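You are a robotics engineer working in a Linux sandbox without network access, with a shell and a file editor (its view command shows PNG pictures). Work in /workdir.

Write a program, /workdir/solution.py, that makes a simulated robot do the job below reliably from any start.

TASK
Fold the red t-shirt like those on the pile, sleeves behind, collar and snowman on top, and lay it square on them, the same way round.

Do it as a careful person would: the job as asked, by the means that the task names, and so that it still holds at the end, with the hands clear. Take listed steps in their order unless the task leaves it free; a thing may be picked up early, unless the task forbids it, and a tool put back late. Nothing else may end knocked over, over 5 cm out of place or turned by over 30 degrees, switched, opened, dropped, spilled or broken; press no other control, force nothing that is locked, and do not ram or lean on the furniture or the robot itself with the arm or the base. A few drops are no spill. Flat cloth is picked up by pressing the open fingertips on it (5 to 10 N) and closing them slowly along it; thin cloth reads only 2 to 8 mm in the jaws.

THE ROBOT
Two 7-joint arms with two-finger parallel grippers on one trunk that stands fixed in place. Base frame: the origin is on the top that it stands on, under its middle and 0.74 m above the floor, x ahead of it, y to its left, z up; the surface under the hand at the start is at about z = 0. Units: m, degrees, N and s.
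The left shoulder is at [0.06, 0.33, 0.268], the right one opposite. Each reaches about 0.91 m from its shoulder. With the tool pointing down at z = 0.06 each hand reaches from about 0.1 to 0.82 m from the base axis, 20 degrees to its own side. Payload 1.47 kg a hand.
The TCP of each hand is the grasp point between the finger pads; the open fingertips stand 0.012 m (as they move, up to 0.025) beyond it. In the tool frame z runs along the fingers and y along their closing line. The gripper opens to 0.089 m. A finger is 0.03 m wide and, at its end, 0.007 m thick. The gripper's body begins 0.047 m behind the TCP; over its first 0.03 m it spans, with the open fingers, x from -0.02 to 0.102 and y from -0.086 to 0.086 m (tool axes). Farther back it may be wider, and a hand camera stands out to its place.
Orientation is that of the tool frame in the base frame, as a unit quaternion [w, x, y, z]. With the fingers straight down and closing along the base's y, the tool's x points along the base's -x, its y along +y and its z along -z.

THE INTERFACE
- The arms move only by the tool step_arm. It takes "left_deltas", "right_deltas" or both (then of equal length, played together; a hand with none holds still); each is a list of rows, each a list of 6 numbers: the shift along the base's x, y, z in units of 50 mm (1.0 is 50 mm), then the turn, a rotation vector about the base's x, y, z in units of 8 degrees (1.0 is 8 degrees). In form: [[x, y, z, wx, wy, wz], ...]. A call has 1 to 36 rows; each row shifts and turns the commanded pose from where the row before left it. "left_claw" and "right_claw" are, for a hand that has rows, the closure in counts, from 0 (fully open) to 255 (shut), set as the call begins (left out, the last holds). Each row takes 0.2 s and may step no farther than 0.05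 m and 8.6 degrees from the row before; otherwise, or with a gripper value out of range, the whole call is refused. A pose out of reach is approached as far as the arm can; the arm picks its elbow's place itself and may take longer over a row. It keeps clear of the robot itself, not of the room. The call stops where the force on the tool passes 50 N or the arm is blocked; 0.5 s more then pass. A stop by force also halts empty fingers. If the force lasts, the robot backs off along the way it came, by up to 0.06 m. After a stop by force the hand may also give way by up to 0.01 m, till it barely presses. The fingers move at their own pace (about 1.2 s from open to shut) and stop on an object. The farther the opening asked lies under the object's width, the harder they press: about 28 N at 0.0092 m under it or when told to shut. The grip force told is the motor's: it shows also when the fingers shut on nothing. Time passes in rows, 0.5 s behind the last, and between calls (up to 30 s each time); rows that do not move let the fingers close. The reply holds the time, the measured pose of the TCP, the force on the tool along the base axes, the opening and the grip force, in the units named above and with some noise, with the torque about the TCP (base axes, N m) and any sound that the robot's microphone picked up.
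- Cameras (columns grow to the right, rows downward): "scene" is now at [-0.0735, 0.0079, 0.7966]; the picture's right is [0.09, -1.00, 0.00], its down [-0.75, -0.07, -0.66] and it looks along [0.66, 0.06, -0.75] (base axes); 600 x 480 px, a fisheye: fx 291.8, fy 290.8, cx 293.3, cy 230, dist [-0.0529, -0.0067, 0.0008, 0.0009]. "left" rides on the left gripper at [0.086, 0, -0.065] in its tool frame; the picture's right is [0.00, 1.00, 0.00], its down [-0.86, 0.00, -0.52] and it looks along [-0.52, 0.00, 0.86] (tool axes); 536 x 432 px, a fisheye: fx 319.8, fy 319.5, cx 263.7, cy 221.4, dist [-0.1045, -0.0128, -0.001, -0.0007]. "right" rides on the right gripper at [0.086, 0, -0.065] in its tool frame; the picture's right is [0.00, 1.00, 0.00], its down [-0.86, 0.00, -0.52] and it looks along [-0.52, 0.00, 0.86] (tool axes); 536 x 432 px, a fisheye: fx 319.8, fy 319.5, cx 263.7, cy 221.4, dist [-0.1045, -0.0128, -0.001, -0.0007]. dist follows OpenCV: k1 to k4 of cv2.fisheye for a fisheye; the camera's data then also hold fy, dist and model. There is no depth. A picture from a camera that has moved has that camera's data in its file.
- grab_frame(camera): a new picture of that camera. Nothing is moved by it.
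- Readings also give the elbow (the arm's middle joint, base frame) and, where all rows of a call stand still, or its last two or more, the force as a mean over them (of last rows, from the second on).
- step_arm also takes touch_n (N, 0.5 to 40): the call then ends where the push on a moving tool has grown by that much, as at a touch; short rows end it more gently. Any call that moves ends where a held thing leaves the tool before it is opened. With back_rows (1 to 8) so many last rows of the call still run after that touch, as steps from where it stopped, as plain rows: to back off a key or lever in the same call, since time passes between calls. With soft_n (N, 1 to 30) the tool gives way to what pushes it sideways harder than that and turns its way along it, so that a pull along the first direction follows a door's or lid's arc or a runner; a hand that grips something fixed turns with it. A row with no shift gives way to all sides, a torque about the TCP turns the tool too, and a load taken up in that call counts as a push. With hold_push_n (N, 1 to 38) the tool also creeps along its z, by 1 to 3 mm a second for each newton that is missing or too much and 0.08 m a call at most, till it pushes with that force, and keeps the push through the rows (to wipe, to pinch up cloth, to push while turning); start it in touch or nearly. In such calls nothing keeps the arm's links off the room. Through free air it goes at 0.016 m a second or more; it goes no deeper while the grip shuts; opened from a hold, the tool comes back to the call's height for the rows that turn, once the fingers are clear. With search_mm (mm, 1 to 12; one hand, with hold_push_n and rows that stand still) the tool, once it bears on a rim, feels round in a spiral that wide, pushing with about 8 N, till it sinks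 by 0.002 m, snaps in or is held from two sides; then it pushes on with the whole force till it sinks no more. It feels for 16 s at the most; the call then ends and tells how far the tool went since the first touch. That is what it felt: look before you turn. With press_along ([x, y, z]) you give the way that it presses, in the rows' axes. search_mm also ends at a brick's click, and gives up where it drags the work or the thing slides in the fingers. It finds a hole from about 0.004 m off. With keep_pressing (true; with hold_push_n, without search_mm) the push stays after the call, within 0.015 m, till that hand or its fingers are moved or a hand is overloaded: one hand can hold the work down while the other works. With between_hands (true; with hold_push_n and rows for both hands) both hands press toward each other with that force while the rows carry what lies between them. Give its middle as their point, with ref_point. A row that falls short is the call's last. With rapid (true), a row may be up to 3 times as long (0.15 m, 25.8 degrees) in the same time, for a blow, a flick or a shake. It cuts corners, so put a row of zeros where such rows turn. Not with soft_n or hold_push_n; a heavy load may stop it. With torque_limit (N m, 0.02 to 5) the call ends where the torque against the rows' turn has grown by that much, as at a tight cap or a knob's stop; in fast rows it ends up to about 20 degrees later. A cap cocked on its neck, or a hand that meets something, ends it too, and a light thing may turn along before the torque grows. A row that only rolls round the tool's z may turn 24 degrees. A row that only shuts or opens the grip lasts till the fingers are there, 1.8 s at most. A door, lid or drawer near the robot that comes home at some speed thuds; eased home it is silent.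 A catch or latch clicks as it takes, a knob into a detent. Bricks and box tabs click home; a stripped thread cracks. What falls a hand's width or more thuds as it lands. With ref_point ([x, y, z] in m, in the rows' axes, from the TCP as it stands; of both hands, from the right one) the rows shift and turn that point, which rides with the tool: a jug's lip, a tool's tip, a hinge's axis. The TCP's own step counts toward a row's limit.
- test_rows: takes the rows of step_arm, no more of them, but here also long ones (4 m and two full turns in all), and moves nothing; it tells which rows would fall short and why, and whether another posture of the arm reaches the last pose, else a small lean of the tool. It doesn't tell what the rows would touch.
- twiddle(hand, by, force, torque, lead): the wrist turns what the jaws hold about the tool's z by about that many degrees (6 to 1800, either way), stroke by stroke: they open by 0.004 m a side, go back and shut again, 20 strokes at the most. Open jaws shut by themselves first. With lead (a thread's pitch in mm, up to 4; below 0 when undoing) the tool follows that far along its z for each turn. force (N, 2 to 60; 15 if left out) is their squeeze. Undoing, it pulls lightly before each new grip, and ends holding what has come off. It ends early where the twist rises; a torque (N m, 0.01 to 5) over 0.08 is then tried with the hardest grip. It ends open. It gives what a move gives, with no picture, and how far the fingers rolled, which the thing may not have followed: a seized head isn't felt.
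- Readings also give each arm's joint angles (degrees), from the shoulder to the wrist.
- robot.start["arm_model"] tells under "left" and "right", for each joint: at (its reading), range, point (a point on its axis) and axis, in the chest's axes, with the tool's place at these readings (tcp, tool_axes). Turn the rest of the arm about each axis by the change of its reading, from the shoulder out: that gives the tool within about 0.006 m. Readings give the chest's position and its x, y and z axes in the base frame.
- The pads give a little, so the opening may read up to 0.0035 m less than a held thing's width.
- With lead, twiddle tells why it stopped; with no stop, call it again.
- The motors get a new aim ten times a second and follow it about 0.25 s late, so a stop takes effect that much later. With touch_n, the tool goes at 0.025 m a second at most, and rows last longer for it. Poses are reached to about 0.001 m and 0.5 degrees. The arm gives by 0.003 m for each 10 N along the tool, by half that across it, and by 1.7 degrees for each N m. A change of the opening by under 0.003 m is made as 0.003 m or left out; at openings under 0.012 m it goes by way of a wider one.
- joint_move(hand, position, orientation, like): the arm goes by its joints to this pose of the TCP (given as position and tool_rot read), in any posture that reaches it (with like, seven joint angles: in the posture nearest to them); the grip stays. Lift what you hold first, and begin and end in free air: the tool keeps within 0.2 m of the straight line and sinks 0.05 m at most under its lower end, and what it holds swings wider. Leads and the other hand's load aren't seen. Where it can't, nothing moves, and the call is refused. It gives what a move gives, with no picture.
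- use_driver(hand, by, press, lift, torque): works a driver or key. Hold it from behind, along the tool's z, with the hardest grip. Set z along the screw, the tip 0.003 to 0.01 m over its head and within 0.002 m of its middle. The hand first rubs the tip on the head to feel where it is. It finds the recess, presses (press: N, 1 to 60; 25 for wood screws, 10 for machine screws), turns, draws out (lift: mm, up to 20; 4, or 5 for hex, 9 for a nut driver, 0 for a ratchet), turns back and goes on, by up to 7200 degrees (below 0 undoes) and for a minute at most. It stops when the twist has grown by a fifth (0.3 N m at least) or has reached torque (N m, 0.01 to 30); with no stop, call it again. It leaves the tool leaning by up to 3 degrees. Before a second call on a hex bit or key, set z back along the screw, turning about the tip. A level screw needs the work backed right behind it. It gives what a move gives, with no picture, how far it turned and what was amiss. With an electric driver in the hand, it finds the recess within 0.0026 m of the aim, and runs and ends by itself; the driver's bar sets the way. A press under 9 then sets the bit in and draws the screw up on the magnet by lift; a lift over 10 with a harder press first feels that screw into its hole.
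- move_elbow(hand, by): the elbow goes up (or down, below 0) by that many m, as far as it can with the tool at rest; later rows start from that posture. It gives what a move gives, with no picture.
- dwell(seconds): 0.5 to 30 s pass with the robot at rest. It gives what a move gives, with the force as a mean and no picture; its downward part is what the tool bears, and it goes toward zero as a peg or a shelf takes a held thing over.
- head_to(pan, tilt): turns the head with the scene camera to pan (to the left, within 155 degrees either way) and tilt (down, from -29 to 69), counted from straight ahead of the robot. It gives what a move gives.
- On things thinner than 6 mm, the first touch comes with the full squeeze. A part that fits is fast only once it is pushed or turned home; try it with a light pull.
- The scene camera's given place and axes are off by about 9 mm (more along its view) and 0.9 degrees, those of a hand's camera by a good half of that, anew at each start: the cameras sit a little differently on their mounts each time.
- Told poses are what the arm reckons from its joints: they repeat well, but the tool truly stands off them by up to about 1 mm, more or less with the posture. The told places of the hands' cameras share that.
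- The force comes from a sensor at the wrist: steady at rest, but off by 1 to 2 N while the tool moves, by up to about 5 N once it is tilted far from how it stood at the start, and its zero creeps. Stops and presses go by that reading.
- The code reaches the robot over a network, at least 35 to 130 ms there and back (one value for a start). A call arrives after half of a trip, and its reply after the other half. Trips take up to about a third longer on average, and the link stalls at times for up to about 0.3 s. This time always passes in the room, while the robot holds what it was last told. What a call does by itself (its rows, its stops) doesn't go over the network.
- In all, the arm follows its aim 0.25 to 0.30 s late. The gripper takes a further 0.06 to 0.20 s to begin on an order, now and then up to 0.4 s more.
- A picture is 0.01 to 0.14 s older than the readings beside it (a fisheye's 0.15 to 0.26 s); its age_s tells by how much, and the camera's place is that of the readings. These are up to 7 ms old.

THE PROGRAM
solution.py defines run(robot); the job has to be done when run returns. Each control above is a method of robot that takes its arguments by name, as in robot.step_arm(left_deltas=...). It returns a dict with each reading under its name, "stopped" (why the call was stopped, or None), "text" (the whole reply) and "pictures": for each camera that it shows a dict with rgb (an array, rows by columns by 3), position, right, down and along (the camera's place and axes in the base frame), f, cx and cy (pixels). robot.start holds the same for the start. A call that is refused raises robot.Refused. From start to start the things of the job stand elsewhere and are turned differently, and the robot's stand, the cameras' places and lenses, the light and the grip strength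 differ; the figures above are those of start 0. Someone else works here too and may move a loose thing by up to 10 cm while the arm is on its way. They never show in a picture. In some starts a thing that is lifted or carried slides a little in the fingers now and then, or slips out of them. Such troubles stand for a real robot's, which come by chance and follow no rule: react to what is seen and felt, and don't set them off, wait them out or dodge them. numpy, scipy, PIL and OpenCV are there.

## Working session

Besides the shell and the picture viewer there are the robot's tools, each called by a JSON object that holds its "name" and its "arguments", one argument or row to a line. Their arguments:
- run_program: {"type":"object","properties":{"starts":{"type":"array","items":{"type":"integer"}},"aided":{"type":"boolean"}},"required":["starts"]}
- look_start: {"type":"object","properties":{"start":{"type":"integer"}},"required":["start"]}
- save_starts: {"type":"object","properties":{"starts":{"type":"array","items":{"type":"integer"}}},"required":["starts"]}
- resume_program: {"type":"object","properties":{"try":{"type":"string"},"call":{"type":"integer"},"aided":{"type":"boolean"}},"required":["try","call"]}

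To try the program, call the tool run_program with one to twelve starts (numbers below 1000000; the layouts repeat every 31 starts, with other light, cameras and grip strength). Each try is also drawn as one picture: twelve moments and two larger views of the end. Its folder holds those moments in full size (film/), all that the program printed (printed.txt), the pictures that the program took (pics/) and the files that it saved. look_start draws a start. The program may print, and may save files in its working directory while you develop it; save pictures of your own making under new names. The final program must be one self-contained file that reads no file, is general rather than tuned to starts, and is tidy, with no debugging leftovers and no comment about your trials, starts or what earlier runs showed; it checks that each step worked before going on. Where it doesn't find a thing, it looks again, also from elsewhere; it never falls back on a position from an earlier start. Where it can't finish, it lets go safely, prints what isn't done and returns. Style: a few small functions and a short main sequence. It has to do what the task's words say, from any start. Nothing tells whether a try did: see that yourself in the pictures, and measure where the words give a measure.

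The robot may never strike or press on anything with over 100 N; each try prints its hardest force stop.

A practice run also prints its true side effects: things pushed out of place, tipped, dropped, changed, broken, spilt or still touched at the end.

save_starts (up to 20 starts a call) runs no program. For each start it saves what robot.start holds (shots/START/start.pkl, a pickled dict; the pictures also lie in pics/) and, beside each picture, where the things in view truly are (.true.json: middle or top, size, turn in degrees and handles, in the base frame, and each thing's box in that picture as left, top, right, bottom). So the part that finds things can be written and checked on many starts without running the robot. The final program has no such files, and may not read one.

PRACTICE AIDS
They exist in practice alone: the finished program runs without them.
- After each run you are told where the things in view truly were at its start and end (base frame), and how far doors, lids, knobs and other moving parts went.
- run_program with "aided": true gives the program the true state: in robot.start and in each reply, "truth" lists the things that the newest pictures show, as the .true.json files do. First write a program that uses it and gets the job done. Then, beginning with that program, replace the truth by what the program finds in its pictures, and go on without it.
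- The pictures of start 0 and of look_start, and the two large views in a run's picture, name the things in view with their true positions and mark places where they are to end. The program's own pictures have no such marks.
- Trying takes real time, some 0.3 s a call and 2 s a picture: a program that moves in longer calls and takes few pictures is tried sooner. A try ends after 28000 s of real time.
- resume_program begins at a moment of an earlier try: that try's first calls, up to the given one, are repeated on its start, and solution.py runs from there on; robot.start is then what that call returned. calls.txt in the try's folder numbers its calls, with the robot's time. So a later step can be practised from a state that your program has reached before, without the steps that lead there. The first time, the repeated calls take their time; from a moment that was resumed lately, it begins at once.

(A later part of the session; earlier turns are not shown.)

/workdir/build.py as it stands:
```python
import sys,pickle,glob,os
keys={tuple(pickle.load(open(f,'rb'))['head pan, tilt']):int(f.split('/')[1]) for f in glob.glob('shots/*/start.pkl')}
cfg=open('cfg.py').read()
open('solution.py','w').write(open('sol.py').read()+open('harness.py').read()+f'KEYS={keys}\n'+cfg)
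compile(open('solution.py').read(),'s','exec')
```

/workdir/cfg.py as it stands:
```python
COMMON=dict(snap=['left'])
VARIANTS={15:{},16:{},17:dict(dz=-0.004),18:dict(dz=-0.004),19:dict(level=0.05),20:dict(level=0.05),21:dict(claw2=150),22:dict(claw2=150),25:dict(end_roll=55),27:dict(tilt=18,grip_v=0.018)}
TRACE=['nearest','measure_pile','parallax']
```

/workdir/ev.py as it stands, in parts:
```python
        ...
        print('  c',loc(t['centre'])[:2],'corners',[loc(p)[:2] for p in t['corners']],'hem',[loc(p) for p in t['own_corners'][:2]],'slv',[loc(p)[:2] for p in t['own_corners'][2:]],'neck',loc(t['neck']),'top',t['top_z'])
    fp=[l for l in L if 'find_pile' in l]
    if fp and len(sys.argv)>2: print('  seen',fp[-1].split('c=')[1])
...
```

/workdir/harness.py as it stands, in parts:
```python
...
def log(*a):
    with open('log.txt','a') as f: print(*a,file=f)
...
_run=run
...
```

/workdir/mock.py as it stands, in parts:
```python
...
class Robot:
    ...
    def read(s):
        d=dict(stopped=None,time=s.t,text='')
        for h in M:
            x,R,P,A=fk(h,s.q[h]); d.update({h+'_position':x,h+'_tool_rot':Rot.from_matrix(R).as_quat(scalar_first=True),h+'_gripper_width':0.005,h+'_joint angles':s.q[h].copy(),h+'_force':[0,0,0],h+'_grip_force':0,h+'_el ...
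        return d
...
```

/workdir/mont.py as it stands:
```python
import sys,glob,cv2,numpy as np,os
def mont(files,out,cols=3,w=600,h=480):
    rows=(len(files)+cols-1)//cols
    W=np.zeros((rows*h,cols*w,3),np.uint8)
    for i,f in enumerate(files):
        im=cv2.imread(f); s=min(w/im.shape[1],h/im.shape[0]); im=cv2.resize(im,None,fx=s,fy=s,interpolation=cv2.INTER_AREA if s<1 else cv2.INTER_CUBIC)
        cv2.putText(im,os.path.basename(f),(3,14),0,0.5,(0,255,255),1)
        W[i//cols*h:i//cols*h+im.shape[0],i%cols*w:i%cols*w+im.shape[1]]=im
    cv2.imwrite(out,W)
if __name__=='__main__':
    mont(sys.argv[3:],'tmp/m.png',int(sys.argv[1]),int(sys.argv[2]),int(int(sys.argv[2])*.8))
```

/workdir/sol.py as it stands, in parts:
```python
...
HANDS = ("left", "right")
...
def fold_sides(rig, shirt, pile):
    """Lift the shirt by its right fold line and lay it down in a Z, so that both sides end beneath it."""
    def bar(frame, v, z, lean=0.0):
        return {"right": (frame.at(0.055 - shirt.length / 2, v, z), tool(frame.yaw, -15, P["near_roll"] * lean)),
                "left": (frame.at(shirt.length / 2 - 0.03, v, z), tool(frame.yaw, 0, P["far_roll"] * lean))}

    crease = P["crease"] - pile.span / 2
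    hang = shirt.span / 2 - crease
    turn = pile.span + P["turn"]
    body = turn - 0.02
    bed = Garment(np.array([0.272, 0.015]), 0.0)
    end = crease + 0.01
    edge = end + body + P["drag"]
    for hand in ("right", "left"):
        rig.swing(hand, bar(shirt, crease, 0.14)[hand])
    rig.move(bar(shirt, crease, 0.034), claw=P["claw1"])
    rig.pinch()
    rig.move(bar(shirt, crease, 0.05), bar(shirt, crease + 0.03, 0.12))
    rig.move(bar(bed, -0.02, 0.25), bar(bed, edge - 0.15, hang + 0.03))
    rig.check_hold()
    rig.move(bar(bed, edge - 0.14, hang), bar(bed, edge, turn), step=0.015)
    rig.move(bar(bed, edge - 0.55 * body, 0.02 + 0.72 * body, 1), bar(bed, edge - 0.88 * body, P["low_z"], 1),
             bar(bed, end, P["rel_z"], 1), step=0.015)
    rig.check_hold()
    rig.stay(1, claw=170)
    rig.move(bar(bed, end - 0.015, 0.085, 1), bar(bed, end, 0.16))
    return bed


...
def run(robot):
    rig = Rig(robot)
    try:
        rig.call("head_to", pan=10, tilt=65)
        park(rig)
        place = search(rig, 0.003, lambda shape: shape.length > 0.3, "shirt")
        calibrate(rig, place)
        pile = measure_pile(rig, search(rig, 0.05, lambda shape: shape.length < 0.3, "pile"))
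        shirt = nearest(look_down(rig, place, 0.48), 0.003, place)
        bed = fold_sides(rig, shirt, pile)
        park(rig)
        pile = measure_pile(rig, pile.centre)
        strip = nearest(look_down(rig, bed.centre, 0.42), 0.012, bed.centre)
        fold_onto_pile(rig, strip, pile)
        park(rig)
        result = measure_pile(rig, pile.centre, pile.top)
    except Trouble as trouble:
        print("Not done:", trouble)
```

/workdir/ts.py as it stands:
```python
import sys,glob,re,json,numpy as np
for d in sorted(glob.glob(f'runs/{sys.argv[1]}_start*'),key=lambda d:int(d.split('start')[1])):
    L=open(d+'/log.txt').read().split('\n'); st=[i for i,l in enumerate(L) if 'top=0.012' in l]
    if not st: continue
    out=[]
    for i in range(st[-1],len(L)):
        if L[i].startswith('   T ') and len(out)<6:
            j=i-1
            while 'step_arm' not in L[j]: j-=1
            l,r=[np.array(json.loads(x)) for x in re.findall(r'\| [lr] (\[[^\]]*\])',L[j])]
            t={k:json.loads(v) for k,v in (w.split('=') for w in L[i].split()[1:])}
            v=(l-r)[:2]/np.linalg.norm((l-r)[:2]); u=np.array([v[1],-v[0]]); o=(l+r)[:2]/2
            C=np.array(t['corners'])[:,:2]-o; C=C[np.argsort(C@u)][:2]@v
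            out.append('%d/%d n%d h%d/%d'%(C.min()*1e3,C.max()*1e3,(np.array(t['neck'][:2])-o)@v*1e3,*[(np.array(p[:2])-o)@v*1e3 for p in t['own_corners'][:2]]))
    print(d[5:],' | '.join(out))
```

{"name": "run_program", "arguments": {
  "starts": [15,16,17,18,19,20,21,22,25,27],
  "aided": true
}}

```text
start 15: the program crashed; ended at 30 s after 24 calls; force stops 0; side effects: none; picture: runs/014_start15/film.png
truly, at the start (base frame, m): red t-shirt middle [0.255, -0.03, 0.002], its own corners (two of the hem, then the upper outer ends) [[0.473, -0.163, 0.002], [0.446, 0.137, 0.003], [0.134, 0.19, 0.003], [0.174, -0.269, 0.003]], the middle of its top edge [0.076, -0.046, 0.002], 100% lying open; folded red t-shirt middle [0.285, 0.386, 0.051], turned 98.0 degrees; folded red t-shirt middle [0.285, 0.39, 0.03], turned 99.0 degrees; yarn peg middle [0.253, -0.52, 0.065], turned 90.0 degrees; folded red t-shirt middle [0.28, 0.383, 0.01], turned 97.0 degrees; yarn peg middle [0.197, -0.52, 0.065], turned 90.0 degrees
truly, at the end (base frame, m): red t-shirt middle [0.255, -0.03, 0.002], its own corners (two of the hem, then the upper outer ends) [[0.473, -0.163, 0.002], [0.446, 0.137, 0.003], [0.134, 0.19, 0.003], [0.174, -0.269, 0.003]], the middle of its top edge [0.076, -0.046, 0.002], 100% lying open; yarn peg middle [0.253, -0.52, 0.065], turned 90.0 degrees; yarn peg middle [0.197, -0.52, 0.065], turned 90.0 degrees; yarn peg middle [0.253, -0.575, 0.065], turned 90.0 degrees; yarn peg middle [0.197, -0.575, 0.065], turned 90.0 degrees; peg block middle [0.225, -0.59, 0.015], turned 90.0 degrees; swift arm middle [0.37, -0.63, 0.008], turned 90.0 degrees
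Traceback (most recent call last):
  File "solution.py", line 389, in run
    _run(spy)
    ~~~~^^^^^
  File "solution.py", line 330, in run
    bed = fold_sides(rig, shirt, pile)
  File "solution.py", line 264, in fold_sides
    rig.swing(hand, bar(shirt, crease, 0.14)[hand])
    ~~~~~~~~~^^^^^^^^^^^^^^^^^^^^^^^^^^^^^^^^^^^^^^
  File "solution.py", line 205, in swing
    self.call("joint_move", hand=hand, position=pose[0].tolist(), orientation=pose[1].as_quat(scalar_first=True).tolist(),
    ~~~~~~~~~^^^^^^^^^^^^^^^^^^^^^^^^^^^^^^^^^^^^^^^^^^^^^^^^^^^^^^^^^^^^^^^^^^^^^^^^^^^^^^^^^^^^^^^^^^^^^^^^^^^^^^^^^^^^^
  File "solution.py", line 169, in call
    self.now = getattr(self.robot, name)(**arguments)
               ~~~~~~~~~~~~~~~~~~~~~~~~~^^^^^^^^^^^^^
  File "solution.py", line 357, in f
    try: l=getattr(s.r,name)(**k)
           ~~~~~~~~~~~~~~~~~^^^^^
Refused: it found no way there; nothing moved

start 16: the program crashed; ended at 29 s after 24 calls; force stops 0; side effects: none; picture: runs/014_start16/film.png
truly, at the start (base frame, m): red t-shirt middle [0.255, -0.03, 0.002], its own corners (two of the hem, then the upper outer ends) [[0.473, -0.163, 0.002], [0.446, 0.137, 0.003], [0.134, 0.19, 0.003], [0.174, -0.269, 0.003]], the middle of its top edge [0.076, -0.046, 0.002], 100% lying open; folded red t-shirt middle [0.276, 0.336, 0.051], turned 121.0 degrees; folded red t-shirt middle [0.275, 0.346, 0.03], turned 122.0 degrees; folded red t-shirt middle [0.274, 0.337, 0.01], turned 120.0 degrees; yarn peg middle [0.253, -0.52, 0.065], turned 90.0 degrees; yarn peg middle [0.197, -0.52, 0.065], turned 90.0 degrees; yarn peg middle [0.253, -0.575, 0.065], turned 90.0 degrees
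truly, at the end (base frame, m): red t-shirt middle [0.255, -0.03, 0.002], its own corners (two of the hem, then the upper outer ends) [[0.473, -0.163, 0.002], [0.446, 0.137, 0.003], [0.134, 0.19, 0.003], [0.174, -0.269, 0.003]], the middle of its top edge [0.076, -0.046, 0.002], 100% lying open; yarn peg middle [0.253, -0.52, 0.065], turned 90.0 degrees; yarn peg middle [0.197, -0.52, 0.065], turned 90.0 degrees; yarn peg middle [0.253, -0.575, 0.065], turned 90.0 degrees; yarn peg middle [0.197, -0.575, 0.065], turned 90.0 degrees; peg block middle [0.225, -0.59, 0.015], turned 90.0 degrees; swift arm middle [0.37, -0.63, 0.008], turned 90.0 degrees
Traceback (most recent call last):
  File "solution.py", line 389, in run
    _run(spy)
    ~~~~^^^^^
  File "solution.py", line 330, in run
    bed = fold_sides(rig, shirt, pile)
  File "solution.py", line 264, in fold_sides
    rig.swing(hand, bar(shirt, crease, 0.14)[hand])
    ~~~~~~~~~^^^^^^^^^^^^^^^^^^^^^^^^^^^^^^^^^^^^^^
  File "solution.py", line 205, in swing
    self.call("joint_move", hand=hand, position=pose[0].tolist(), orientation=pose[1].as_quat(scalar_first=True).tolist(),
    ~~~~~~~~~^^^^^^^^^^^^^^^^^^^^^^^^^^^^^^^^^^^^^^^^^^^^^^^^^^^^^^^^^^^^^^^^^^^^^^^^^^^^^^^^^^^^^^^^^^^^^^^^^^^^^^^^^^^^^
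  File "solution.py", line 169, in call
    self.now = getattr(self.robot, name)(**arguments)
               ~~~~~~~~~~~~~~~~~~~~~~~~~^^^^^^^^^^^^^
  File "solution.py", line 357, in f
    try: l=getattr(s.r,name)(**k)
           ~~~~~~~~~~~~~~~~~^^^^^
Refused: it found no way there; nothing moved

start 17: the program crashed; ended at 31 s after 24 calls; force stops 0; side effects: none; picture: runs/014_start17/film.png
truly, at the start (base frame, m): red t-shirt middle [0.255, -0.03, 0.002], its own corners (two of the hem, then the upper outer ends) [[0.473, -0.163, 0.002], [0.446, 0.137, 0.003], [0.134, 0.19, 0.003], [0.174, -0.269, 0.003]], the middle of its top edge [0.076, -0.046, 0.002], 100% lying open; folded red t-shirt middle [0.307, 0.351, 0.051], turned 73.0 degrees; folded red t-shirt middle [0.313, 0.358, 0.03], turned 74.0 degrees; folded red t-shirt middle [0.306, 0.354, 0.01], turned 72.0 degrees; yarn peg middle [0.253, -0.52, 0.065], turned 90.0 degrees
truly, at the end (base frame, m): red t-shirt middle [0.255, -0.03, 0.002], its own corners (two of the hem, then the upper outer ends) [[0.473, -0.163, 0.002], [0.446, 0.137, 0.003], [0.134, 0.19, 0.003], [0.174, -0.269, 0.003]], the middle of its top edge [0.076, -0.046, 0.002], 100% lying open; yarn peg middle [0.253, -0.52, 0.065], turned 90.0 degrees; yarn peg middle [0.197, -0.52, 0.065], turned 90.0 degrees; yarn peg middle [0.253, -0.575, 0.065], turned 90.0 degrees; yarn peg middle [0.197, -0.575, 0.065], turned 90.0 degrees; peg block middle [0.225, -0.59, 0.015], turned 90.0 degrees; swift arm middle [0.37, -0.63, 0.008], turned 90.0 degrees
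Traceback (most recent call last):
  File "solution.py", line 389, in run
    _run(spy)
    ~~~~^^^^^
  File "solution.py", line 330, in run
    bed = fold_sides(rig, shirt, pile)
  File "solution.py", line 264, in fold_sides
    rig.swing(hand, bar(shirt, crease, 0.14)[hand])
    ~~~~~~~~~^^^^^^^^^^^^^^^^^^^^^^^^^^^^^^^^^^^^^^
  File "solution.py", line 205, in swing
    self.call("joint_move", hand=hand, position=pose[0].tolist(), orientation=pose[1].as_quat(scalar_first=True).tolist(),
    ~~~~~~~~~^^^^^^^^^^^^^^^^^^^^^^^^^^^^^^^^^^^^^^^^^^^^^^^^^^^^^^^^^^^^^^^^^^^^^^^^^^^^^^^^^^^^^^^^^^^^^^^^^^^^^^^^^^^^^
  File "solution.py", line 169, in call
    self.now = getattr(self.robot, name)(**arguments)
               ~~~~~~~~~~~~~~~~~~~~~~~~~^^^^^^^^^^^^^
  File "solution.py", line 357, in f
    try: l=getattr(s.r,name)(**k)
           ~~~~~~~~~~~~~~~~~^^^^^
Refused: it found no way there; nothing moved

start 18: the program crashed; ended at 31 s after 24 calls; force stops 0; side effects: none; picture: runs/014_start18/film.png
truly, at the start (base frame, m): red t-shirt middle [0.255, -0.03, 0.002], its own corners (two of the hem, then the upper outer ends) [[0.473, -0.163, 0.002], [0.446, 0.137, 0.003], [0.134, 0.19, 0.003], [0.174, -0.269, 0.003]], the middle of its top edge [0.076, -0.046, 0.002], 100% lying open; folded red t-shirt middle [0.348, 0.279, 0.051], turned 80.0 degrees; folded red t-shirt middle [0.351, 0.286, 0.03], turned 81.0 degrees; folded red t-shirt middle [0.345, 0.281, 0.01], turned 78.0 degrees; yarn peg middle [0.253, -0.52, 0.065], turned 90.0 degrees; yarn peg middle [0.197, -0.52, 0.065], turned 90.0 degrees; yarn peg middle [0.253, -0.575, 0.065], turned 90.0 degrees; yarn peg middle [0.197, -0.575, 0.065], turned 90.0 degrees
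truly, at the end (base frame, m): red t-shirt middle [0.255, -0.03, 0.002], its own corners (two of the hem, then the upper outer ends) [[0.473, -0.163, 0.002], [0.446, 0.137, 0.003], [0.134, 0.19, 0.003], [0.174, -0.269, 0.003]], the middle of its top edge [0.076, -0.046, 0.002], 100% lying open; yarn peg middle [0.253, -0.52, 0.065], turned 90.0 degrees; yarn peg middle [0.197, -0.52, 0.065], turned 90.0 degrees; yarn peg middle [0.253, -0.575, 0.065], turned 90.0 degrees; yarn peg middle [0.197, -0.575, 0.065], turned 90.0 degrees; peg block middle [0.225, -0.59, 0.015], turned 90.0 degrees; swift arm middle [0.37, -0.63, 0.008], turned 90.0 degrees
Traceback (most recent call last):
  File "solution.py", line 389, in run
    _run(spy)
    ~~~~^^^^^
  File "solution.py", line 330, in run
    bed = fold_sides(rig, shirt, pile)
  File "solution.py", line 264, in fold_sides
    rig.swing(hand, bar(shirt, crease, 0.14)[hand])
    ~~~~~~~~~^^^^^^^^^^^^^^^^^^^^^^^^^^^^^^^^^^^^^^
  File "solution.py", line 205, in swing
    self.call("joint_move", hand=hand, position=pose[0].tolist(), orientation=pose[1].as_quat(scalar_first=True).tolist(),
    ~~~~~~~~~^^^^^^^^^^^^^^^^^^^^^^^^^^^^^^^^^^^^^^^^^^^^^^^^^^^^^^^^^^^^^^^^^^^^^^^^^^^^^^^^^^^^^^^^^^^^^^^^^^^^^^^^^^^^^
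  File "solution.py", line 169, in call
    self.now = getattr(self.robot, name)(**arguments)
               ~~~~~~~~~~~~~~~~~~~~~~~~~^^^^^^^^^^^^^
  File "solution.py", line 357, in f
    try: l=getattr(s.r,name)(**k)
           ~~~~~~~~~~~~~~~~~^^^^^
Refused: it found no way there; nothing moved

start 19: the program crashed; ended at 31 s after 24 calls; force stops 0; side effects: none; picture: runs/014_start19/film.png
truly, at the start (base frame, m): red t-shirt middle [0.255, -0.03, 0.002], its own corners (two of the hem, then the upper outer ends) [[0.473, -0.163, 0.002], [0.446, 0.137, 0.003], [0.134, 0.19, 0.003], [0.174, -0.269, 0.003]], the middle of its top edge [0.076, -0.046, 0.002], 100% lying open; yarn peg middle [0.253, -0.52, 0.065], turned 90.0 degrees; yarn peg middle [0.197, -0.52, 0.065], turned 90.0 degrees; yarn peg middle [0.253, -0.575, 0.065], turned 90.0 degrees; folded red t-shirt middle [0.343, 0.379, 0.051], turned 87.0 degrees; folded red t-shirt middle [0.343, 0.386, 0.03], turned 88.0 degrees; yarn peg middle [0.197, -0.575, 0.065], turned 90.0 degrees; folded red t-shirt middle [0.338, 0.38, 0.01], turned 86.0 degrees
truly, at the end (base frame, m): red t-shirt middle [0.255, -0.03, 0.002], its own corners (two of the hem, then the upper outer ends) [[0.473, -0.163, 0.002], [0.446, 0.137, 0.003], [0.134, 0.19, 0.003], [0.174, -0.269, 0.003]], the middle of its top edge [0.076, -0.046, 0.002], 100% lying open; yarn peg middle [0.253, -0.52, 0.065], turned 90.0 degrees; yarn peg middle [0.197, -0.52, 0.065], turned 90.0 degrees; yarn peg middle [0.253, -0.575, 0.065], turned 90.0 degrees; yarn peg middle [0.197, -0.575, 0.065], turned 90.0 degrees; peg block middle [0.225, -0.59, 0.015], turned 90.0 degrees; swift arm middle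 [0.37, -0.63, 0.008], turned 90.0 degrees
Traceback (most recent call last):
  File "solution.py", line 389, in run
    _run(spy)
    ~~~~^^^^^
  File "solution.py", line 330, in run
    bed = fold_sides(rig, shirt, pile)
  File "solution.py", line 264, in fold_sides
    rig.swing(hand, bar(shirt, crease, 0.14)[hand])
    ~~~~~~~~~^^^^^^^^^^^^^^^^^^^^^^^^^^^^^^^^^^^^^^
  File "solution.py", line 205, in swing
    self.call("joint_move", hand=hand, position=pose[0].tolist(), orientation=pose[1].as_quat(scalar_first=True).tolist(),
    ~~~~~~~~~^^^^^^^^^^^^^^^^^^^^^^^^^^^^^^^^^^^^^^^^^^^^^^^^^^^^^^^^^^^^^^^^^^^^^^^^^^^^^^^^^^^^^^^^^^^^^^^^^^^^^^^^^^^^^
  File "solution.py", line 169, in call
    self.now = getattr(self.robot, name)(**arguments)
               ~~~~~~~~~~~~~~~~~~~~~~~~~^^^^^^^^^^^^^
  File "solution.py", line 357, in f
    try: l=getattr(s.r,name)(**k)
           ~~~~~~~~~~~~~~~~~^^^^^
Refused: it found no way there; nothing moved

start 20: the program crashed; ended at 29 s after 24 calls; force stops 0; side effects: none; picture: runs/014_start20/film.png
truly, at the start (base frame, m): red t-shirt middle [0.255, -0.03, 0.002], its own corners (two of the hem, then the upper outer ends) [[0.473, -0.163, 0.002], [0.446, 0.137, 0.003], [0.134, 0.19, 0.003], [0.174, -0.269, 0.003]], the middle of its top edge [0.076, -0.046, 0.002], 100% lying open; folded red t-shirt middle [0.28, 0.35, 0.051], turned 112.0 degrees; folded red t-shirt middle [0.279, 0.354, 0.03], turned 113.0 degrees; folded red t-shirt middle [0.276, 0.345, 0.01], turned 110.0 degrees; yarn peg middle [0.253, -0.52, 0.065], turned 90.0 degrees; yarn peg middle [0.197, -0.52, 0.065], turned 90.0 degrees; yarn peg middle [0.253, -0.575, 0.065], turned 90.0 degrees
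truly, at the end (base frame, m): red t-shirt middle [0.255, -0.03, 0.002], its own corners (two of the hem, then the upper outer ends) [[0.473, -0.163, 0.002], [0.446, 0.137, 0.003], [0.134, 0.19, 0.003], [0.174, -0.269, 0.003]], the middle of its top edge [0.076, -0.046, 0.002], 100% lying open; yarn peg middle [0.253, -0.52, 0.065], turned 90.0 degrees; yarn peg middle [0.197, -0.52, 0.065], turned 90.0 degrees; yarn peg middle [0.253, -0.575, 0.065], turned 90.0 degrees; yarn peg middle [0.197, -0.575, 0.065], turned 90.0 degrees; peg block middle [0.225, -0.59, 0.015], turned 90.0 degrees; swift arm middle [0.37, -0.63, 0.008], turned 90.0 degrees
Traceback (most recent call last):
  File "solution.py", line 389, in run
    _run(spy)
    ~~~~^^^^^
  File "solution.py", line 330, in run
    bed = fold_sides(rig, shirt, pile)
  File "solution.py", line 264, in fold_sides
    rig.swing(hand, bar(shirt, crease, 0.14)[hand])
    ~~~~~~~~~^^^^^^^^^^^^^^^^^^^^^^^^^^^^^^^^^^^^^^
  File "solution.py", line 205, in swing
    self.call("joint_move", hand=hand, position=pose[0].tolist(), orientation=pose[1].as_quat(scalar_first=True).tolist(),
    ~~~~~~~~~^^^^^^^^^^^^^^^^^^^^^^^^^^^^^^^^^^^^^^^^^^^^^^^^^^^^^^^^^^^^^^^^^^^^^^^^^^^^^^^^^^^^^^^^^^^^^^^^^^^^^^^^^^^^^
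  File "solution.py", line 169, in call
    self.now = getattr(self.robot, name)(**arguments)
               ~~~~~~~~~~~~~~~~~~~~~~~~~^^^^^^^^^^^^^
  File "solution.py", line 357, in f
    try: l=getattr(s.r,name)(**k)
           ~~~~~~~~~~~~~~~~~^^^^^
Refused: it found no way there; nothing moved

start 21: the program crashed; ended at 30 s after 24 calls; force stops 0; side effects: none; picture: runs/014_start21/film.png
truly, at the start (base frame, m): red t-shirt middle [0.255, -0.03, 0.002], its own corners (two of the hem, then the upper outer ends) [[0.473, -0.163, 0.002], [0.446, 0.137, 0.003], [0.134, 0.19, 0.003], [0.174, -0.269, 0.003]], the middle of its top edge [0.076, -0.046, 0.002], 100% lying open; folded red t-shirt middle [0.336, 0.277, 0.051], turned 91.0 degrees; folded red t-shirt middle [0.336, 0.282, 0.03], turned 92.0 degrees; folded red t-shirt middle [0.33, 0.277, 0.01], turned 90.0 degrees; yarn peg middle [0.253, -0.52, 0.065], turned 90.0 degrees
truly, at the end (base frame, m): red t-shirt middle [0.255, -0.03, 0.002], its own corners (two of the hem, then the upper outer ends) [[0.473, -0.163, 0.002], [0.446, 0.137, 0.003], [0.134, 0.19, 0.003], [0.174, -0.269, 0.003]], the middle of its top edge [0.076, -0.046, 0.002], 100% lying open; yarn peg middle [0.253, -0.52, 0.065], turned 90.0 degrees; yarn peg middle [0.197, -0.52, 0.065], turned 90.0 degrees; yarn peg middle [0.253, -0.575, 0.065], turned 90.0 degrees; yarn peg middle [0.197, -0.575, 0.065], turned 90.0 degrees; peg block middle [0.225, -0.59, 0.015], turned 90.0 degrees; swift arm middle [0.37, -0.63, 0.008], turned 90.0 degrees
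Traceback (most recent call last):
  File "solution.py", line 389, in run
    _run(spy)
    ~~~~^^^^^
  File "solution.py", line 330, in run
    bed = fold_sides(rig, shirt, pile)
  File "solution.py", line 264, in fold_sides
    rig.swing(hand, bar(shirt, crease, 0.14)[hand])
    ~~~~~~~~~^^^^^^^^^^^^^^^^^^^^^^^^^^^^^^^^^^^^^^
  File "solution.py", line 205, in swing
    self.call("joint_move", hand=hand, position=pose[0].tolist(), orientation=pose[1].as_quat(scalar_first=True).tolist(),
    ~~~~~~~~~^^^^^^^^^^^^^^^^^^^^^^^^^^^^^^^^^^^^^^^^^^^^^^^^^^^^^^^^^^^^^^^^^^^^^^^^^^^^^^^^^^^^^^^^^^^^^^^^^^^^^^^^^^^^^
  File "solution.py", line 169, in call
    self.now = getattr(self.robot, name)(**arguments)
               ~~~~~~~~~~~~~~~~~~~~~~~~~^^^^^^^^^^^^^
  File "solution.py", line 357, in f
    try: l=getattr(s.r,name)(**k)
           ~~~~~~~~~~~~~~~~~^^^^^
Refused: it found no way there; nothing moved

start 22: the program crashed; ended at 37 s after 30 calls; force stops 0; side effects: none; picture: runs/014_start22/film.png
truly, at the start (base frame, m): red t-shirt middle [0.255, -0.03, 0.002], its own corners (two of the hem, then the upper outer ends) [[0.473, -0.163, 0.002], [0.446, 0.137, 0.003], [0.134, 0.19, 0.003], [0.174, -0.269, 0.003]], the middle of its top edge [0.076, -0.046, 0.002], 100% lying open; folded red t-shirt middle [0.322, 0.366, 0.051], turned 90.0 degrees; folded red t-shirt middle [0.322, 0.372, 0.03], turned 92.0 degrees; folded red t-shirt middle [0.317, 0.366, 0.01], turned 89.0 degrees; yarn peg middle [0.253, -0.52, 0.065], turned 90.0 degrees; yarn peg middle [0.197, -0.52, 0.065], turned 90.0 degrees
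truly, at the end (base frame, m): red t-shirt middle [0.255, -0.03, 0.002], its own corners (two of the hem, then the upper outer ends) [[0.473, -0.163, 0.002], [0.446, 0.137, 0.003], [0.134, 0.19, 0.003], [0.174, -0.269, 0.003]], the middle of its top edge [0.076, -0.046, 0.002], 100% lying open; yarn peg middle [0.253, -0.52, 0.065], turned 90.0 degrees; yarn peg middle [0.197, -0.52, 0.065], turned 90.0 degrees; yarn peg middle [0.253, -0.575, 0.065], turned 90.0 degrees; yarn peg middle [0.197, -0.575, 0.065], turned 90.0 degrees; peg block middle [0.225, -0.59, 0.015], turned 90.0 degrees; swift arm middle [0.37, -0.63, 0.008], turned 90.0 degrees
Traceback (most recent call last):
  File "solution.py", line 389, in run
    _run(spy)
    ~~~~^^^^^
  File "solution.py", line 330, in run
    bed = fold_sides(rig, shirt, pile)
  File "solution.py", line 264, in fold_sides
    rig.swing(hand, bar(shirt, crease, 0.14)[hand])
    ~~~~~~~~~^^^^^^^^^^^^^^^^^^^^^^^^^^^^^^^^^^^^^^
  File "solution.py", line 205, in swing
    self.call("joint_move", hand=hand, position=pose[0].tolist(), orientation=pose[1].as_quat(scalar_first=True).tolist(),
    ~~~~~~~~~^^^^^^^^^^^^^^^^^^^^^^^^^^^^^^^^^^^^^^^^^^^^^^^^^^^^^^^^^^^^^^^^^^^^^^^^^^^^^^^^^^^^^^^^^^^^^^^^^^^^^^^^^^^^^
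  File "solution.py", line 169, in call
    self.now = getattr(self.robot, name)(**arguments)
               ~~~~~~~~~~~~~~~~~~~~~~~~~^^^^^^^^^^^^^
  File "solution.py", line 357, in f
    try: l=getattr(s.r,name)(**k)
           ~~~~~~~~~~~~~~~~~^^^^^
Refused: it found no way there; nothing moved

start 25: the program crashed; ended at 29 s after 24 calls; force stops 0; side effects: none; picture: runs/014_start25/film.png
truly, at the start (base frame, m): red t-shirt middle [0.255, -0.03, 0.002], its own corners (two of the hem, then the upper outer ends) [[0.473, -0.163, 0.002], [0.446, 0.137, 0.003], [0.134, 0.19, 0.003], [0.174, -0.269, 0.003]], the middle of its top edge [0.076, -0.046, 0.002], 100% lying open; folded red t-shirt middle [0.269, 0.375, 0.051], turned 92.0 degrees; folded red t-shirt middle [0.269, 0.38, 0.03], turned 93.0 degrees; folded red t-shirt middle [0.263, 0.375, 0.01], turned 91.0 degrees; yarn peg middle [0.253, -0.52, 0.065], turned 90.0 degrees; yarn peg middle [0.197, -0.52, 0.065], turned 90.0 degrees; yarn peg middle [0.253, -0.575, 0.065], turned 90.0 degrees
truly, at the end (base frame, m): red t-shirt middle [0.255, -0.03, 0.002], its own corners (two of the hem, then the upper outer ends) [[0.473, -0.163, 0.002], [0.446, 0.137, 0.003], [0.134, 0.19, 0.003], [0.174, -0.269, 0.003]], the middle of its top edge [0.076, -0.046, 0.002], 100% lying open; yarn peg middle [0.253, -0.52, 0.065], turned 90.0 degrees; yarn peg middle [0.197, -0.52, 0.065], turned 90.0 degrees; yarn peg middle [0.253, -0.575, 0.065], turned 90.0 degrees; yarn peg middle [0.197, -0.575, 0.065], turned 90.0 degrees; peg block middle [0.225, -0.59, 0.015], turned 90.0 degrees; swift arm middle [0.37, -0.63, 0.008], turned 90.0 degrees
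Traceback (most recent call last):
  File "solution.py", line 389, in run
    _run(spy)
    ~~~~^^^^^
  File "solution.py", line 330, in run
    bed = fold_sides(rig, shirt, pile)
  File "solution.py", line 264, in fold_sides
    rig.swing(hand, bar(shirt, crease, 0.14)[hand])
    ~~~~~~~~~^^^^^^^^^^^^^^^^^^^^^^^^^^^^^^^^^^^^^^
  File "solution.py", line 205, in swing
    self.call("joint_move", hand=hand, position=pose[0].tolist(), orientation=pose[1].as_quat(scalar_first=True).tolist(),
    ~~~~~~~~~^^^^^^^^^^^^^^^^^^^^^^^^^^^^^^^^^^^^^^^^^^^^^^^^^^^^^^^^^^^^^^^^^^^^^^^^^^^^^^^^^^^^^^^^^^^^^^^^^^^^^^^^^^^^^
  File "solution.py", line 169, in call
    self.now = getattr(self.robot, name)(**arguments)
               ~~~~~~~~~~~~~~~~~~~~~~~~~^^^^^^^^^^^^^
  File "solution.py", line 357, in f
    try: l=getattr(s.r,name)(**k)
           ~~~~~~~~~~~~~~~~~^^^^^
Refused: it found no way there; nothing moved

start 27: the program crashed; ended at 29 s after 24 calls; force stops 0; side effects: none; picture: runs/014_start27/film.png
truly, at the start (base frame, m): red t-shirt middle [0.255, -0.03, 0.002], its own corners (two of the hem, then the upper outer ends) [[0.473, -0.163, 0.002], [0.446, 0.137, 0.003], [0.134, 0.19, 0.003], [0.174, -0.269, 0.003]], the middle of its top edge [0.076, -0.046, 0.002], 100% lying open; folded red t-shirt middle [0.33, 0.325, 0.051], turned 94.0 degrees; folded red t-shirt middle [0.33, 0.329, 0.03], turned 95.0 degrees; folded red t-shirt middle [0.325, 0.324, 0.01], turned 93.0 degrees; yarn peg middle [0.253, -0.52, 0.065], turned 90.0 degrees; yarn peg middle [0.197, -0.52, 0.065], turned 90.0 degrees
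truly, at the end (base frame, m): red t-shirt middle [0.255, -0.03, 0.002], its own corners (two of the hem, then the upper outer ends) [[0.473, -0.163, 0.002], [0.446, 0.137, 0.003], [0.134, 0.19, 0.003], [0.174, -0.269, 0.003]], the middle of its top edge [0.076, -0.046, 0.002], 100% lying open; yarn peg middle [0.253, -0.52, 0.065], turned 90.0 degrees; yarn peg middle [0.197, -0.52, 0.065], turned 90.0 degrees; yarn peg middle [0.253, -0.575, 0.065], turned 90.0 degrees; yarn peg middle [0.197, -0.575, 0.065], turned 90.0 degrees; peg block middle [0.225, -0.59, 0.015], turned 90.0 degrees; swift arm middle [0.37, -0.63, 0.008], turned 90.0 degrees
Traceback (most recent call last):
  File "solution.py", line 389, in run
    _run(spy)
    ~~~~^^^^^
  File "solution.py", line 330, in run
    bed = fold_sides(rig, shirt, pile)
  File "solution.py", line 264, in fold_sides
    rig.swing(hand, bar(shirt, crease, 0.14)[hand])
    ~~~~~~~~~^^^^^^^^^^^^^^^^^^^^^^^^^^^^^^^^^^^^^^
  File "solution.py", line 205, in swing
    self.call("joint_move", hand=hand, position=pose[0].tolist(), orientation=pose[1].as_quat(scalar_first=True).tolist(),
    ~~~~~~~~~^^^^^^^^^^^^^^^^^^^^^^^^^^^^^^^^^^^^^^^^^^^^^^^^^^^^^^^^^^^^^^^^^^^^^^^^^^^^^^^^^^^^^^^^^^^^^^^^^^^^^^^^^^^^^
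  File "solution.py", line 169, in call
    self.now = getattr(self.robot, name)(**arguments)
               ~~~~~~~~~~~~~~~~~~~~~~~~~^^^^^^^^^^^^^
  File "solution.py", line 357, in f
    try: l=getattr(s.r,name)(**k)
           ~~~~~~~~~~~~~~~~~^^^^^
Refused: it found no way there; nothing moved
```

```bash
cd /workdir; sed -i "s/'find_pile' in l/'measure_pile' in l/" ev.py; python3 ev.py 014; python3 ts.py 014; F=""; for d in runs/014_start*; do F="$F $(ls $d/pics/*right.png | tail -1)"; done; python3 mont.py 5 384 $F
```

```text
== runs/014_start15 {'snap': ['left']} []
24 joint_move REFUSED it found no way there; nothing moved
== runs/014_start16 {'snap': ['left']} []
24 joint_move REFUSED it found no way there; nothing moved
== runs/014_start17 {'dz': -0.004} []
24 joint_move REFUSED it found no way there; nothing moved
== runs/014_start18 {'dz': -0.004} []
24 joint_move REFUSED it found no way there; nothing moved
== runs/014_start19 {'level': 0.05} []
24 joint_move REFUSED it found no way there; nothing moved
== runs/014_start20 {'level': 0.05} []
24 joint_move REFUSED it found no way there; nothing moved
== runs/014_start21 {'claw2': 150} []
24 joint_move REFUSED it found no way there; nothing moved
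== runs/014_start22 {'claw2': 150} []
30 joint_move REFUSED it found no way there; nothing moved
== runs/014_start25 {'end_roll': 55} []
24 joint_move REFUSED it found no way there; nothing moved
== runs/014_start27 {'tilt': 18, 'grip_v': 0.018} []
24 joint_move REFUSED it found no way there; nothing moved
```

View /workdir/tmp/e.png

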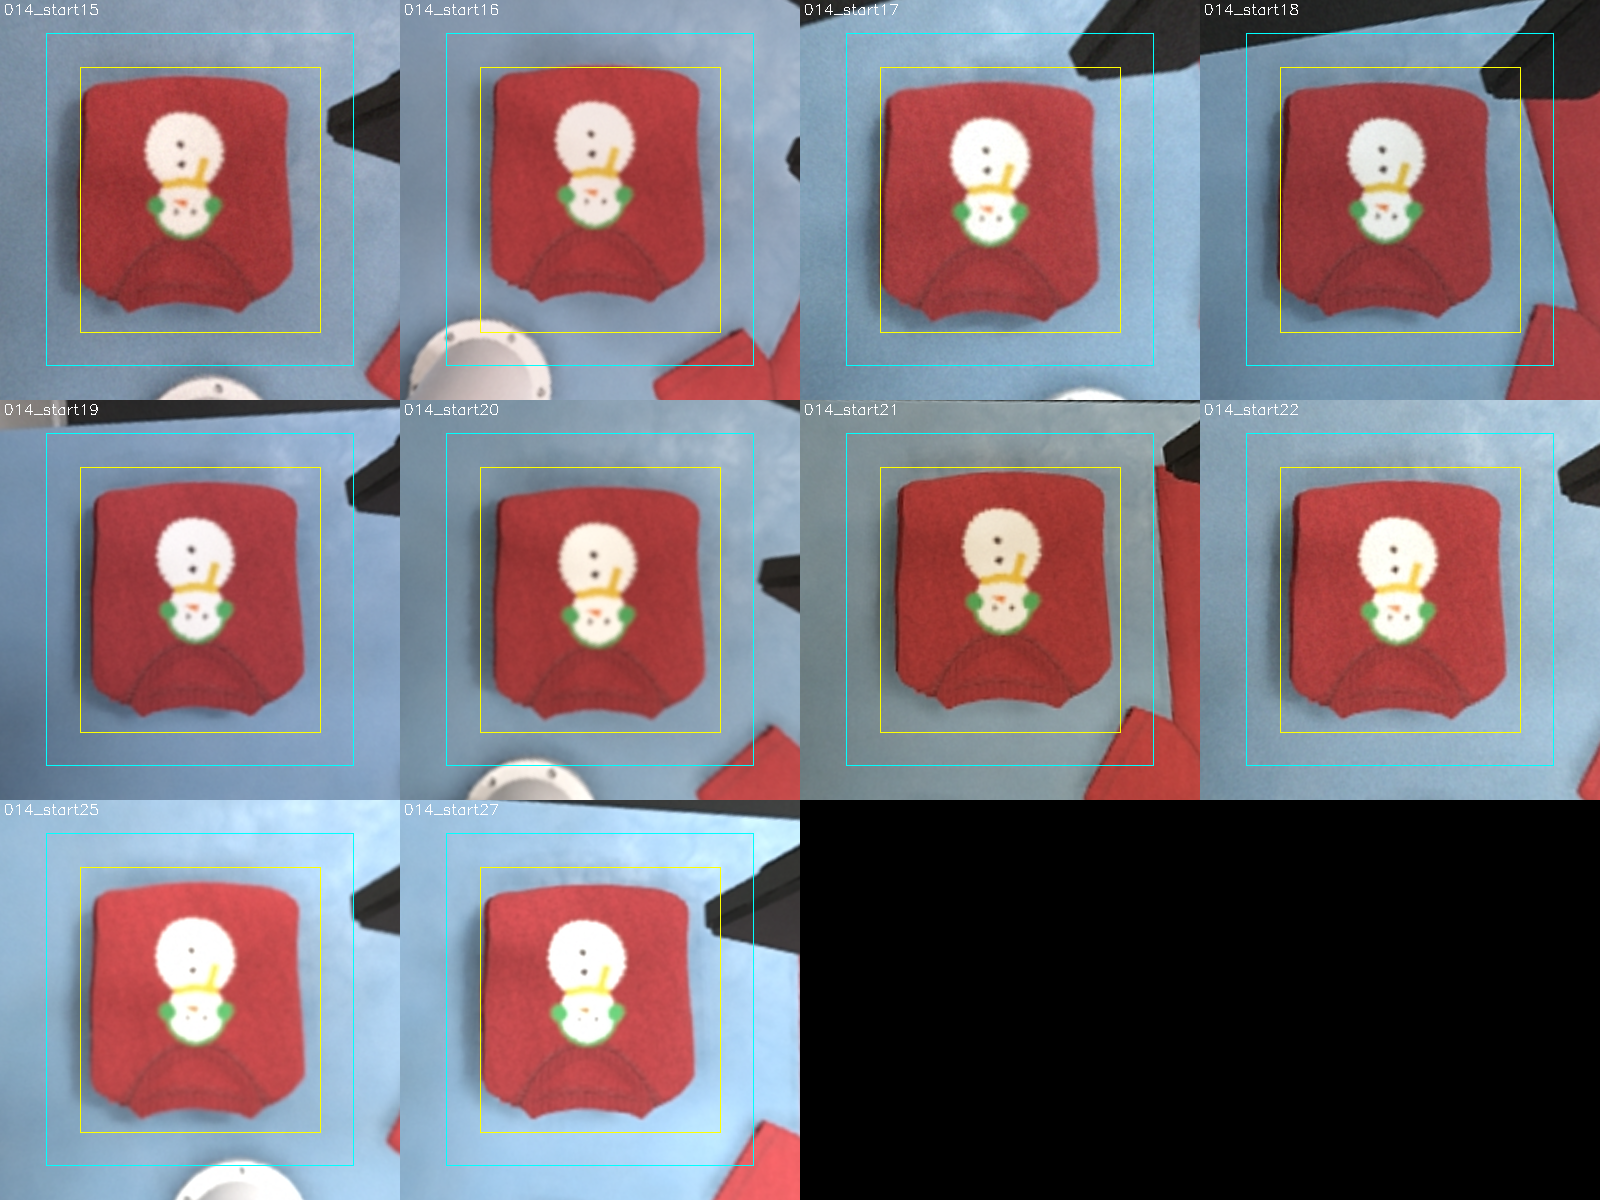

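View /workdir/tmp/m.png

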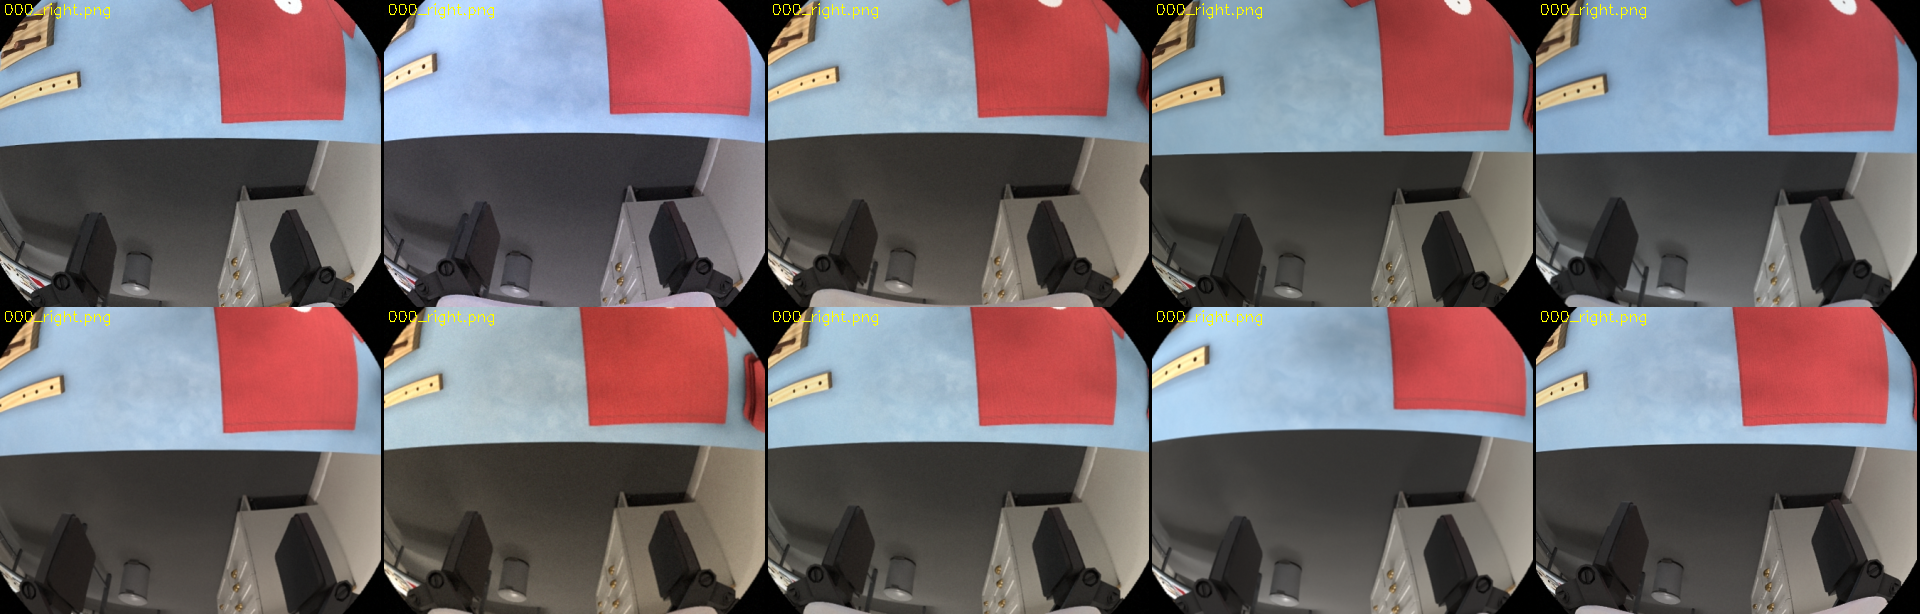

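```bash
cd /workdir && python3 - <<'E'
s=open('sol.py').read()
s=s.replace('for hand in ("right", "left"):\n        rig.swing','for hand in HANDS:\n        rig.swing').replace('except Trouble as trouble','except (Trouble, robot.Refused) as trouble')
open('sol.py','w').write(s)
s=open('harness.py').read()
s=s.replace("    _run(spy)\n","""    try: _run(spy)
    except Exception as e:
        import traceback; log(traceback.format_exc()); print('CRASH',repr(e)[:100]); return
""")
open('harness.py','w').write(s)
E
python3 build.py; python3 dry.py 15 16 | cut -c1-200; grep -h "parallax\|measure_pile" runs/014_start{15,17,22}/log.txt
```

```text
15 [0.285, 0.386] 8.0 t=92 {'arms': (0.012, 48)}
16 [0.276, 0.336] 31.0 t=92 {'arms': (0.011, 52)}
   parallax [ 0.001   0.01   -0.0001]
   parallax [-0.0096]
   measure_pile c=[0.286, 0.387] yaw=8.3 L=0.189 W=0.166 span=0.174 rag=0.004 motif=[0.017, -0.0] top=0.060
   parallax [0.0023 0.0043 0.0047]
   parallax [-0.0072]
   measure_pile c=[0.307, 0.352] yaw=-16.8 L=0.189 W=0.166 span=0.174 rag=0.005 motif=[0.018, -0.002] top=0.057
   parallax [ 0.0048 -0.0025 -0.0012]
   parallax [-0.0087]
   measure_pile c=[0.323, 0.369] yaw=0.5 L=0.189 W=0.165 span=0.173 rag=0.004 motif=[0.017, -0.001] top=0.059
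```

{"name": "run_program", "arguments": {
  "starts": [15,17,19],
  "aided": true
}}

```text
start 15: the program ran to its end; ended at 128 s after 87 calls; force stops 0; side effects: none; picture: runs/015_start15/film.png
truly, at the start (base frame, m): red t-shirt middle [0.255, -0.03, 0.002], its own corners (two of the hem, then the upper outer ends) [[0.473, -0.163, 0.002], [0.446, 0.137, 0.003], [0.134, 0.19, 0.003], [0.174, -0.269, 0.003]], the middle of its top edge [0.076, -0.046, 0.002], 100% lying open; folded red t-shirt middle [0.285, 0.386, 0.051], turned 98.0 degrees; folded red t-shirt middle [0.285, 0.39, 0.03], turned 99.0 degrees; yarn peg middle [0.253, -0.52, 0.065], turned 90.0 degrees; folded red t-shirt middle [0.28, 0.383, 0.01], turned 97.0 degrees; yarn peg middle [0.197, -0.52, 0.065], turned 90.0 degrees
truly, at the end (base frame, m): red t-shirt middle [0.294, 0.384, 0.074], its own corners (two of the hem, then the upper outer ends) [[0.216, 0.32, 0.066], [0.204, 0.393, 0.069], [0.256, 0.367, 0.066], [0.239, 0.395, 0.079]], the middle of its top edge [0.196, 0.359, 0.067], 29% lying open; folded red t-shirt middle [0.285, 0.386, 0.051], turned 98.0 degrees; folded red t-shirt middle [0.28, 0.383, 0.01], turned 97.0 degrees; folded red t-shirt middle [0.285, 0.39, 0.03], turned 99.0 degrees

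start 17: the program ran to its end; ended at 129 s after 87 calls; force stops 0; side effects: none; picture: runs/015_start17/film.png
truly, at the start (base frame, m): red t-shirt middle [0.255, -0.03, 0.002], its own corners (two of the hem, then the upper outer ends) [[0.473, -0.163, 0.002], [0.446, 0.137, 0.003], [0.134, 0.19, 0.003], [0.174, -0.269, 0.003]], the middle of its top edge [0.076, -0.046, 0.002], 100% lying open; folded red t-shirt middle [0.307, 0.351, 0.051], turned 73.0 degrees; folded red t-shirt middle [0.313, 0.358, 0.03], turned 74.0 degrees; folded red t-shirt middle [0.306, 0.354, 0.01], turned 72.0 degrees; yarn peg middle [0.253, -0.52, 0.065], turned 90.0 degrees
truly, at the end (base frame, m): red t-shirt middle [0.308, 0.351, 0.074], its own corners (two of the hem, then the upper outer ends) [[0.198, 0.342, 0.069], [0.244, 0.423, 0.078], [0.261, 0.402, 0.083], [0.264, 0.376, 0.075]], the middle of its top edge [0.209, 0.361, 0.073], 31% lying open; folded red t-shirt middle [0.307, 0.351, 0.051], turned 73.0 degrees; folded red t-shirt middle [0.306, 0.354, 0.01], turned 72.0 degrees; folded red t-shirt middle [0.313, 0.358, 0.03], turned 74.0 degrees

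start 19: the program ran to its end; ended at 127 s after 87 calls; force stops 0; side effects: none; picture: runs/015_start19/film.png
truly, at the start (base frame, m): red t-shirt middle [0.255, -0.03, 0.002], its own corners (two of the hem, then the upper outer ends) [[0.473, -0.163, 0.002], [0.446, 0.137, 0.003], [0.134, 0.19, 0.003], [0.174, -0.269, 0.003]], the middle of its top edge [0.076, -0.046, 0.002], 100% lying open; yarn peg middle [0.253, -0.52, 0.065], turned 90.0 degrees; yarn peg middle [0.197, -0.52, 0.065], turned 90.0 degrees; yarn peg middle [0.253, -0.575, 0.065], turned 90.0 degrees; folded red t-shirt middle [0.343, 0.379, 0.051], turned 87.0 degrees; folded red t-shirt middle [0.343, 0.386, 0.03], turned 88.0 degrees; yarn peg middle [0.197, -0.575, 0.065], turned 90.0 degrees; folded red t-shirt middle [0.338, 0.38, 0.01], turned 86.0 degrees
truly, at the end (base frame, m): red t-shirt middle [0.349, 0.379, 0.073], its own corners (two of the hem, then the upper outer ends) [[0.261, 0.331, 0.067], [0.26, 0.405, 0.069], [0.306, 0.375, 0.066], [0.296, 0.405, 0.075]], the middle of its top edge [0.25, 0.382, 0.065], 29% lying open; folded red t-shirt middle [0.343, 0.379, 0.051], turned 87.0 degrees; folded red t-shirt middle [0.338, 0.38, 0.01], turned 86.0 degrees; folded red t-shirt middle [0.343, 0.386, 0.03], turned 88.0 degrees
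```

```bash
cd /workdir; python3 ev.py 015; python3 ts.py 015; cat > side.sh <<'E'
F=""; for d in $(ls -d runs/$1_start* | sort -V); do F="$F $(ls $d/pics/*right.png | tail -1)"; done
python3 - $F <<'P'
import sys,cv2,numpy as np
e=cv2.imread('tmp/e.png'); cols=e.shape[1]//400; S=[cv2.resize(cv2.imread(f)[20:290,30:510],(400,225)) for f in sys.argv[1:]]
while len(S)%cols: S.append(S[0]*0)
cv2.imwrite('tmp/e.png',np.vstack([np.vstack([e[i*400:i*400+400],np.hstack(S[i*cols:i*cols+cols])]) for i in range(len(S)//cols)]))
P
E
sh side.sh 015
```

```text
== runs/015_start15 {'snap': ['left']} ['real 465']
  strip [0.269, 0.012] yaw=0.4 L=0.388 W=0.157 span=0.161 rag=0.002 motif=[-0.08, 0.001] top=0.012
   strip hem v [(-25, 2), (12, 1)] slv [-15, 50] top 0.024
  c [9, -3] corners [[99, -76], [90, 83], [-94, 58], [-62, -106]] hem [[-78, -56, 66], [-79, 18, 69]] slv [[-31, -15], [-44, 15]] neck [-92, -14, 67] top 0.103
== runs/015_start17 {'dz': -0.004} ['real 591']
  strip [0.269, 0.021] yaw=-0.0 L=0.387 W=0.169 span=0.184 rag=0.008 motif=[-0.074, -0.01] top=0.012
   strip hem v [(-29, 2), (53, 2)] slv [-25, 43] top 0.027
  c [1, 0] corners [[86, 94], [-77, 91], [-68, -105], [88, -82]] hem [[-102, -40, 69], [-81, 50, 78]] slv [[-59, 35], [-48, 11]] neck [-97, -19, 73] top 0.107
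== runs/015_start19 {'level': 0.05} ['real 490']
  strip [0.271, 0.014] yaw=1.9 L=0.386 W=0.157 span=0.160 rag=0.002 motif=[-0.08, 0.002] top=0.012
   strip hem v [(-27, 2), (22, 1)] slv [-33, 51] top 0.022
  c [6, 0] corners [[97, -70], [91, 86], [-89, 84], [-67, -105]] hem [[-79, -52, 67], [-84, 22, 69]] slv [[-37, -6], [-48, 24]] neck [-93, -2, 65] top 0.096
015_start15 -77/67 n2 h-34/14 | -88/66 n1 h-47/17 | -88/63 n-5 h-36/15 | -96/70 n-9 h-36/16 | -97/63 n-6 h-48/21 | -108/72 n-16 h-57/15
015_start17 -91/81 n-18 h-31/48 | -97/78 n-19 h-45/41 | -111/82 n-19 h-36/40 | -113/81 n-22 h-39/43 | -107/87 n-17 h-40/51 | -108/89 n-21 h-42/47
015_start19 -70/77 n2 h-38/16 | -85/77 n2 h-42/20 | -83/80 n3 h-37/24 | -82/80 n4 h-37/20 | -94/82 n6 h-43/22 | -103/86 n0 h-50/23
```

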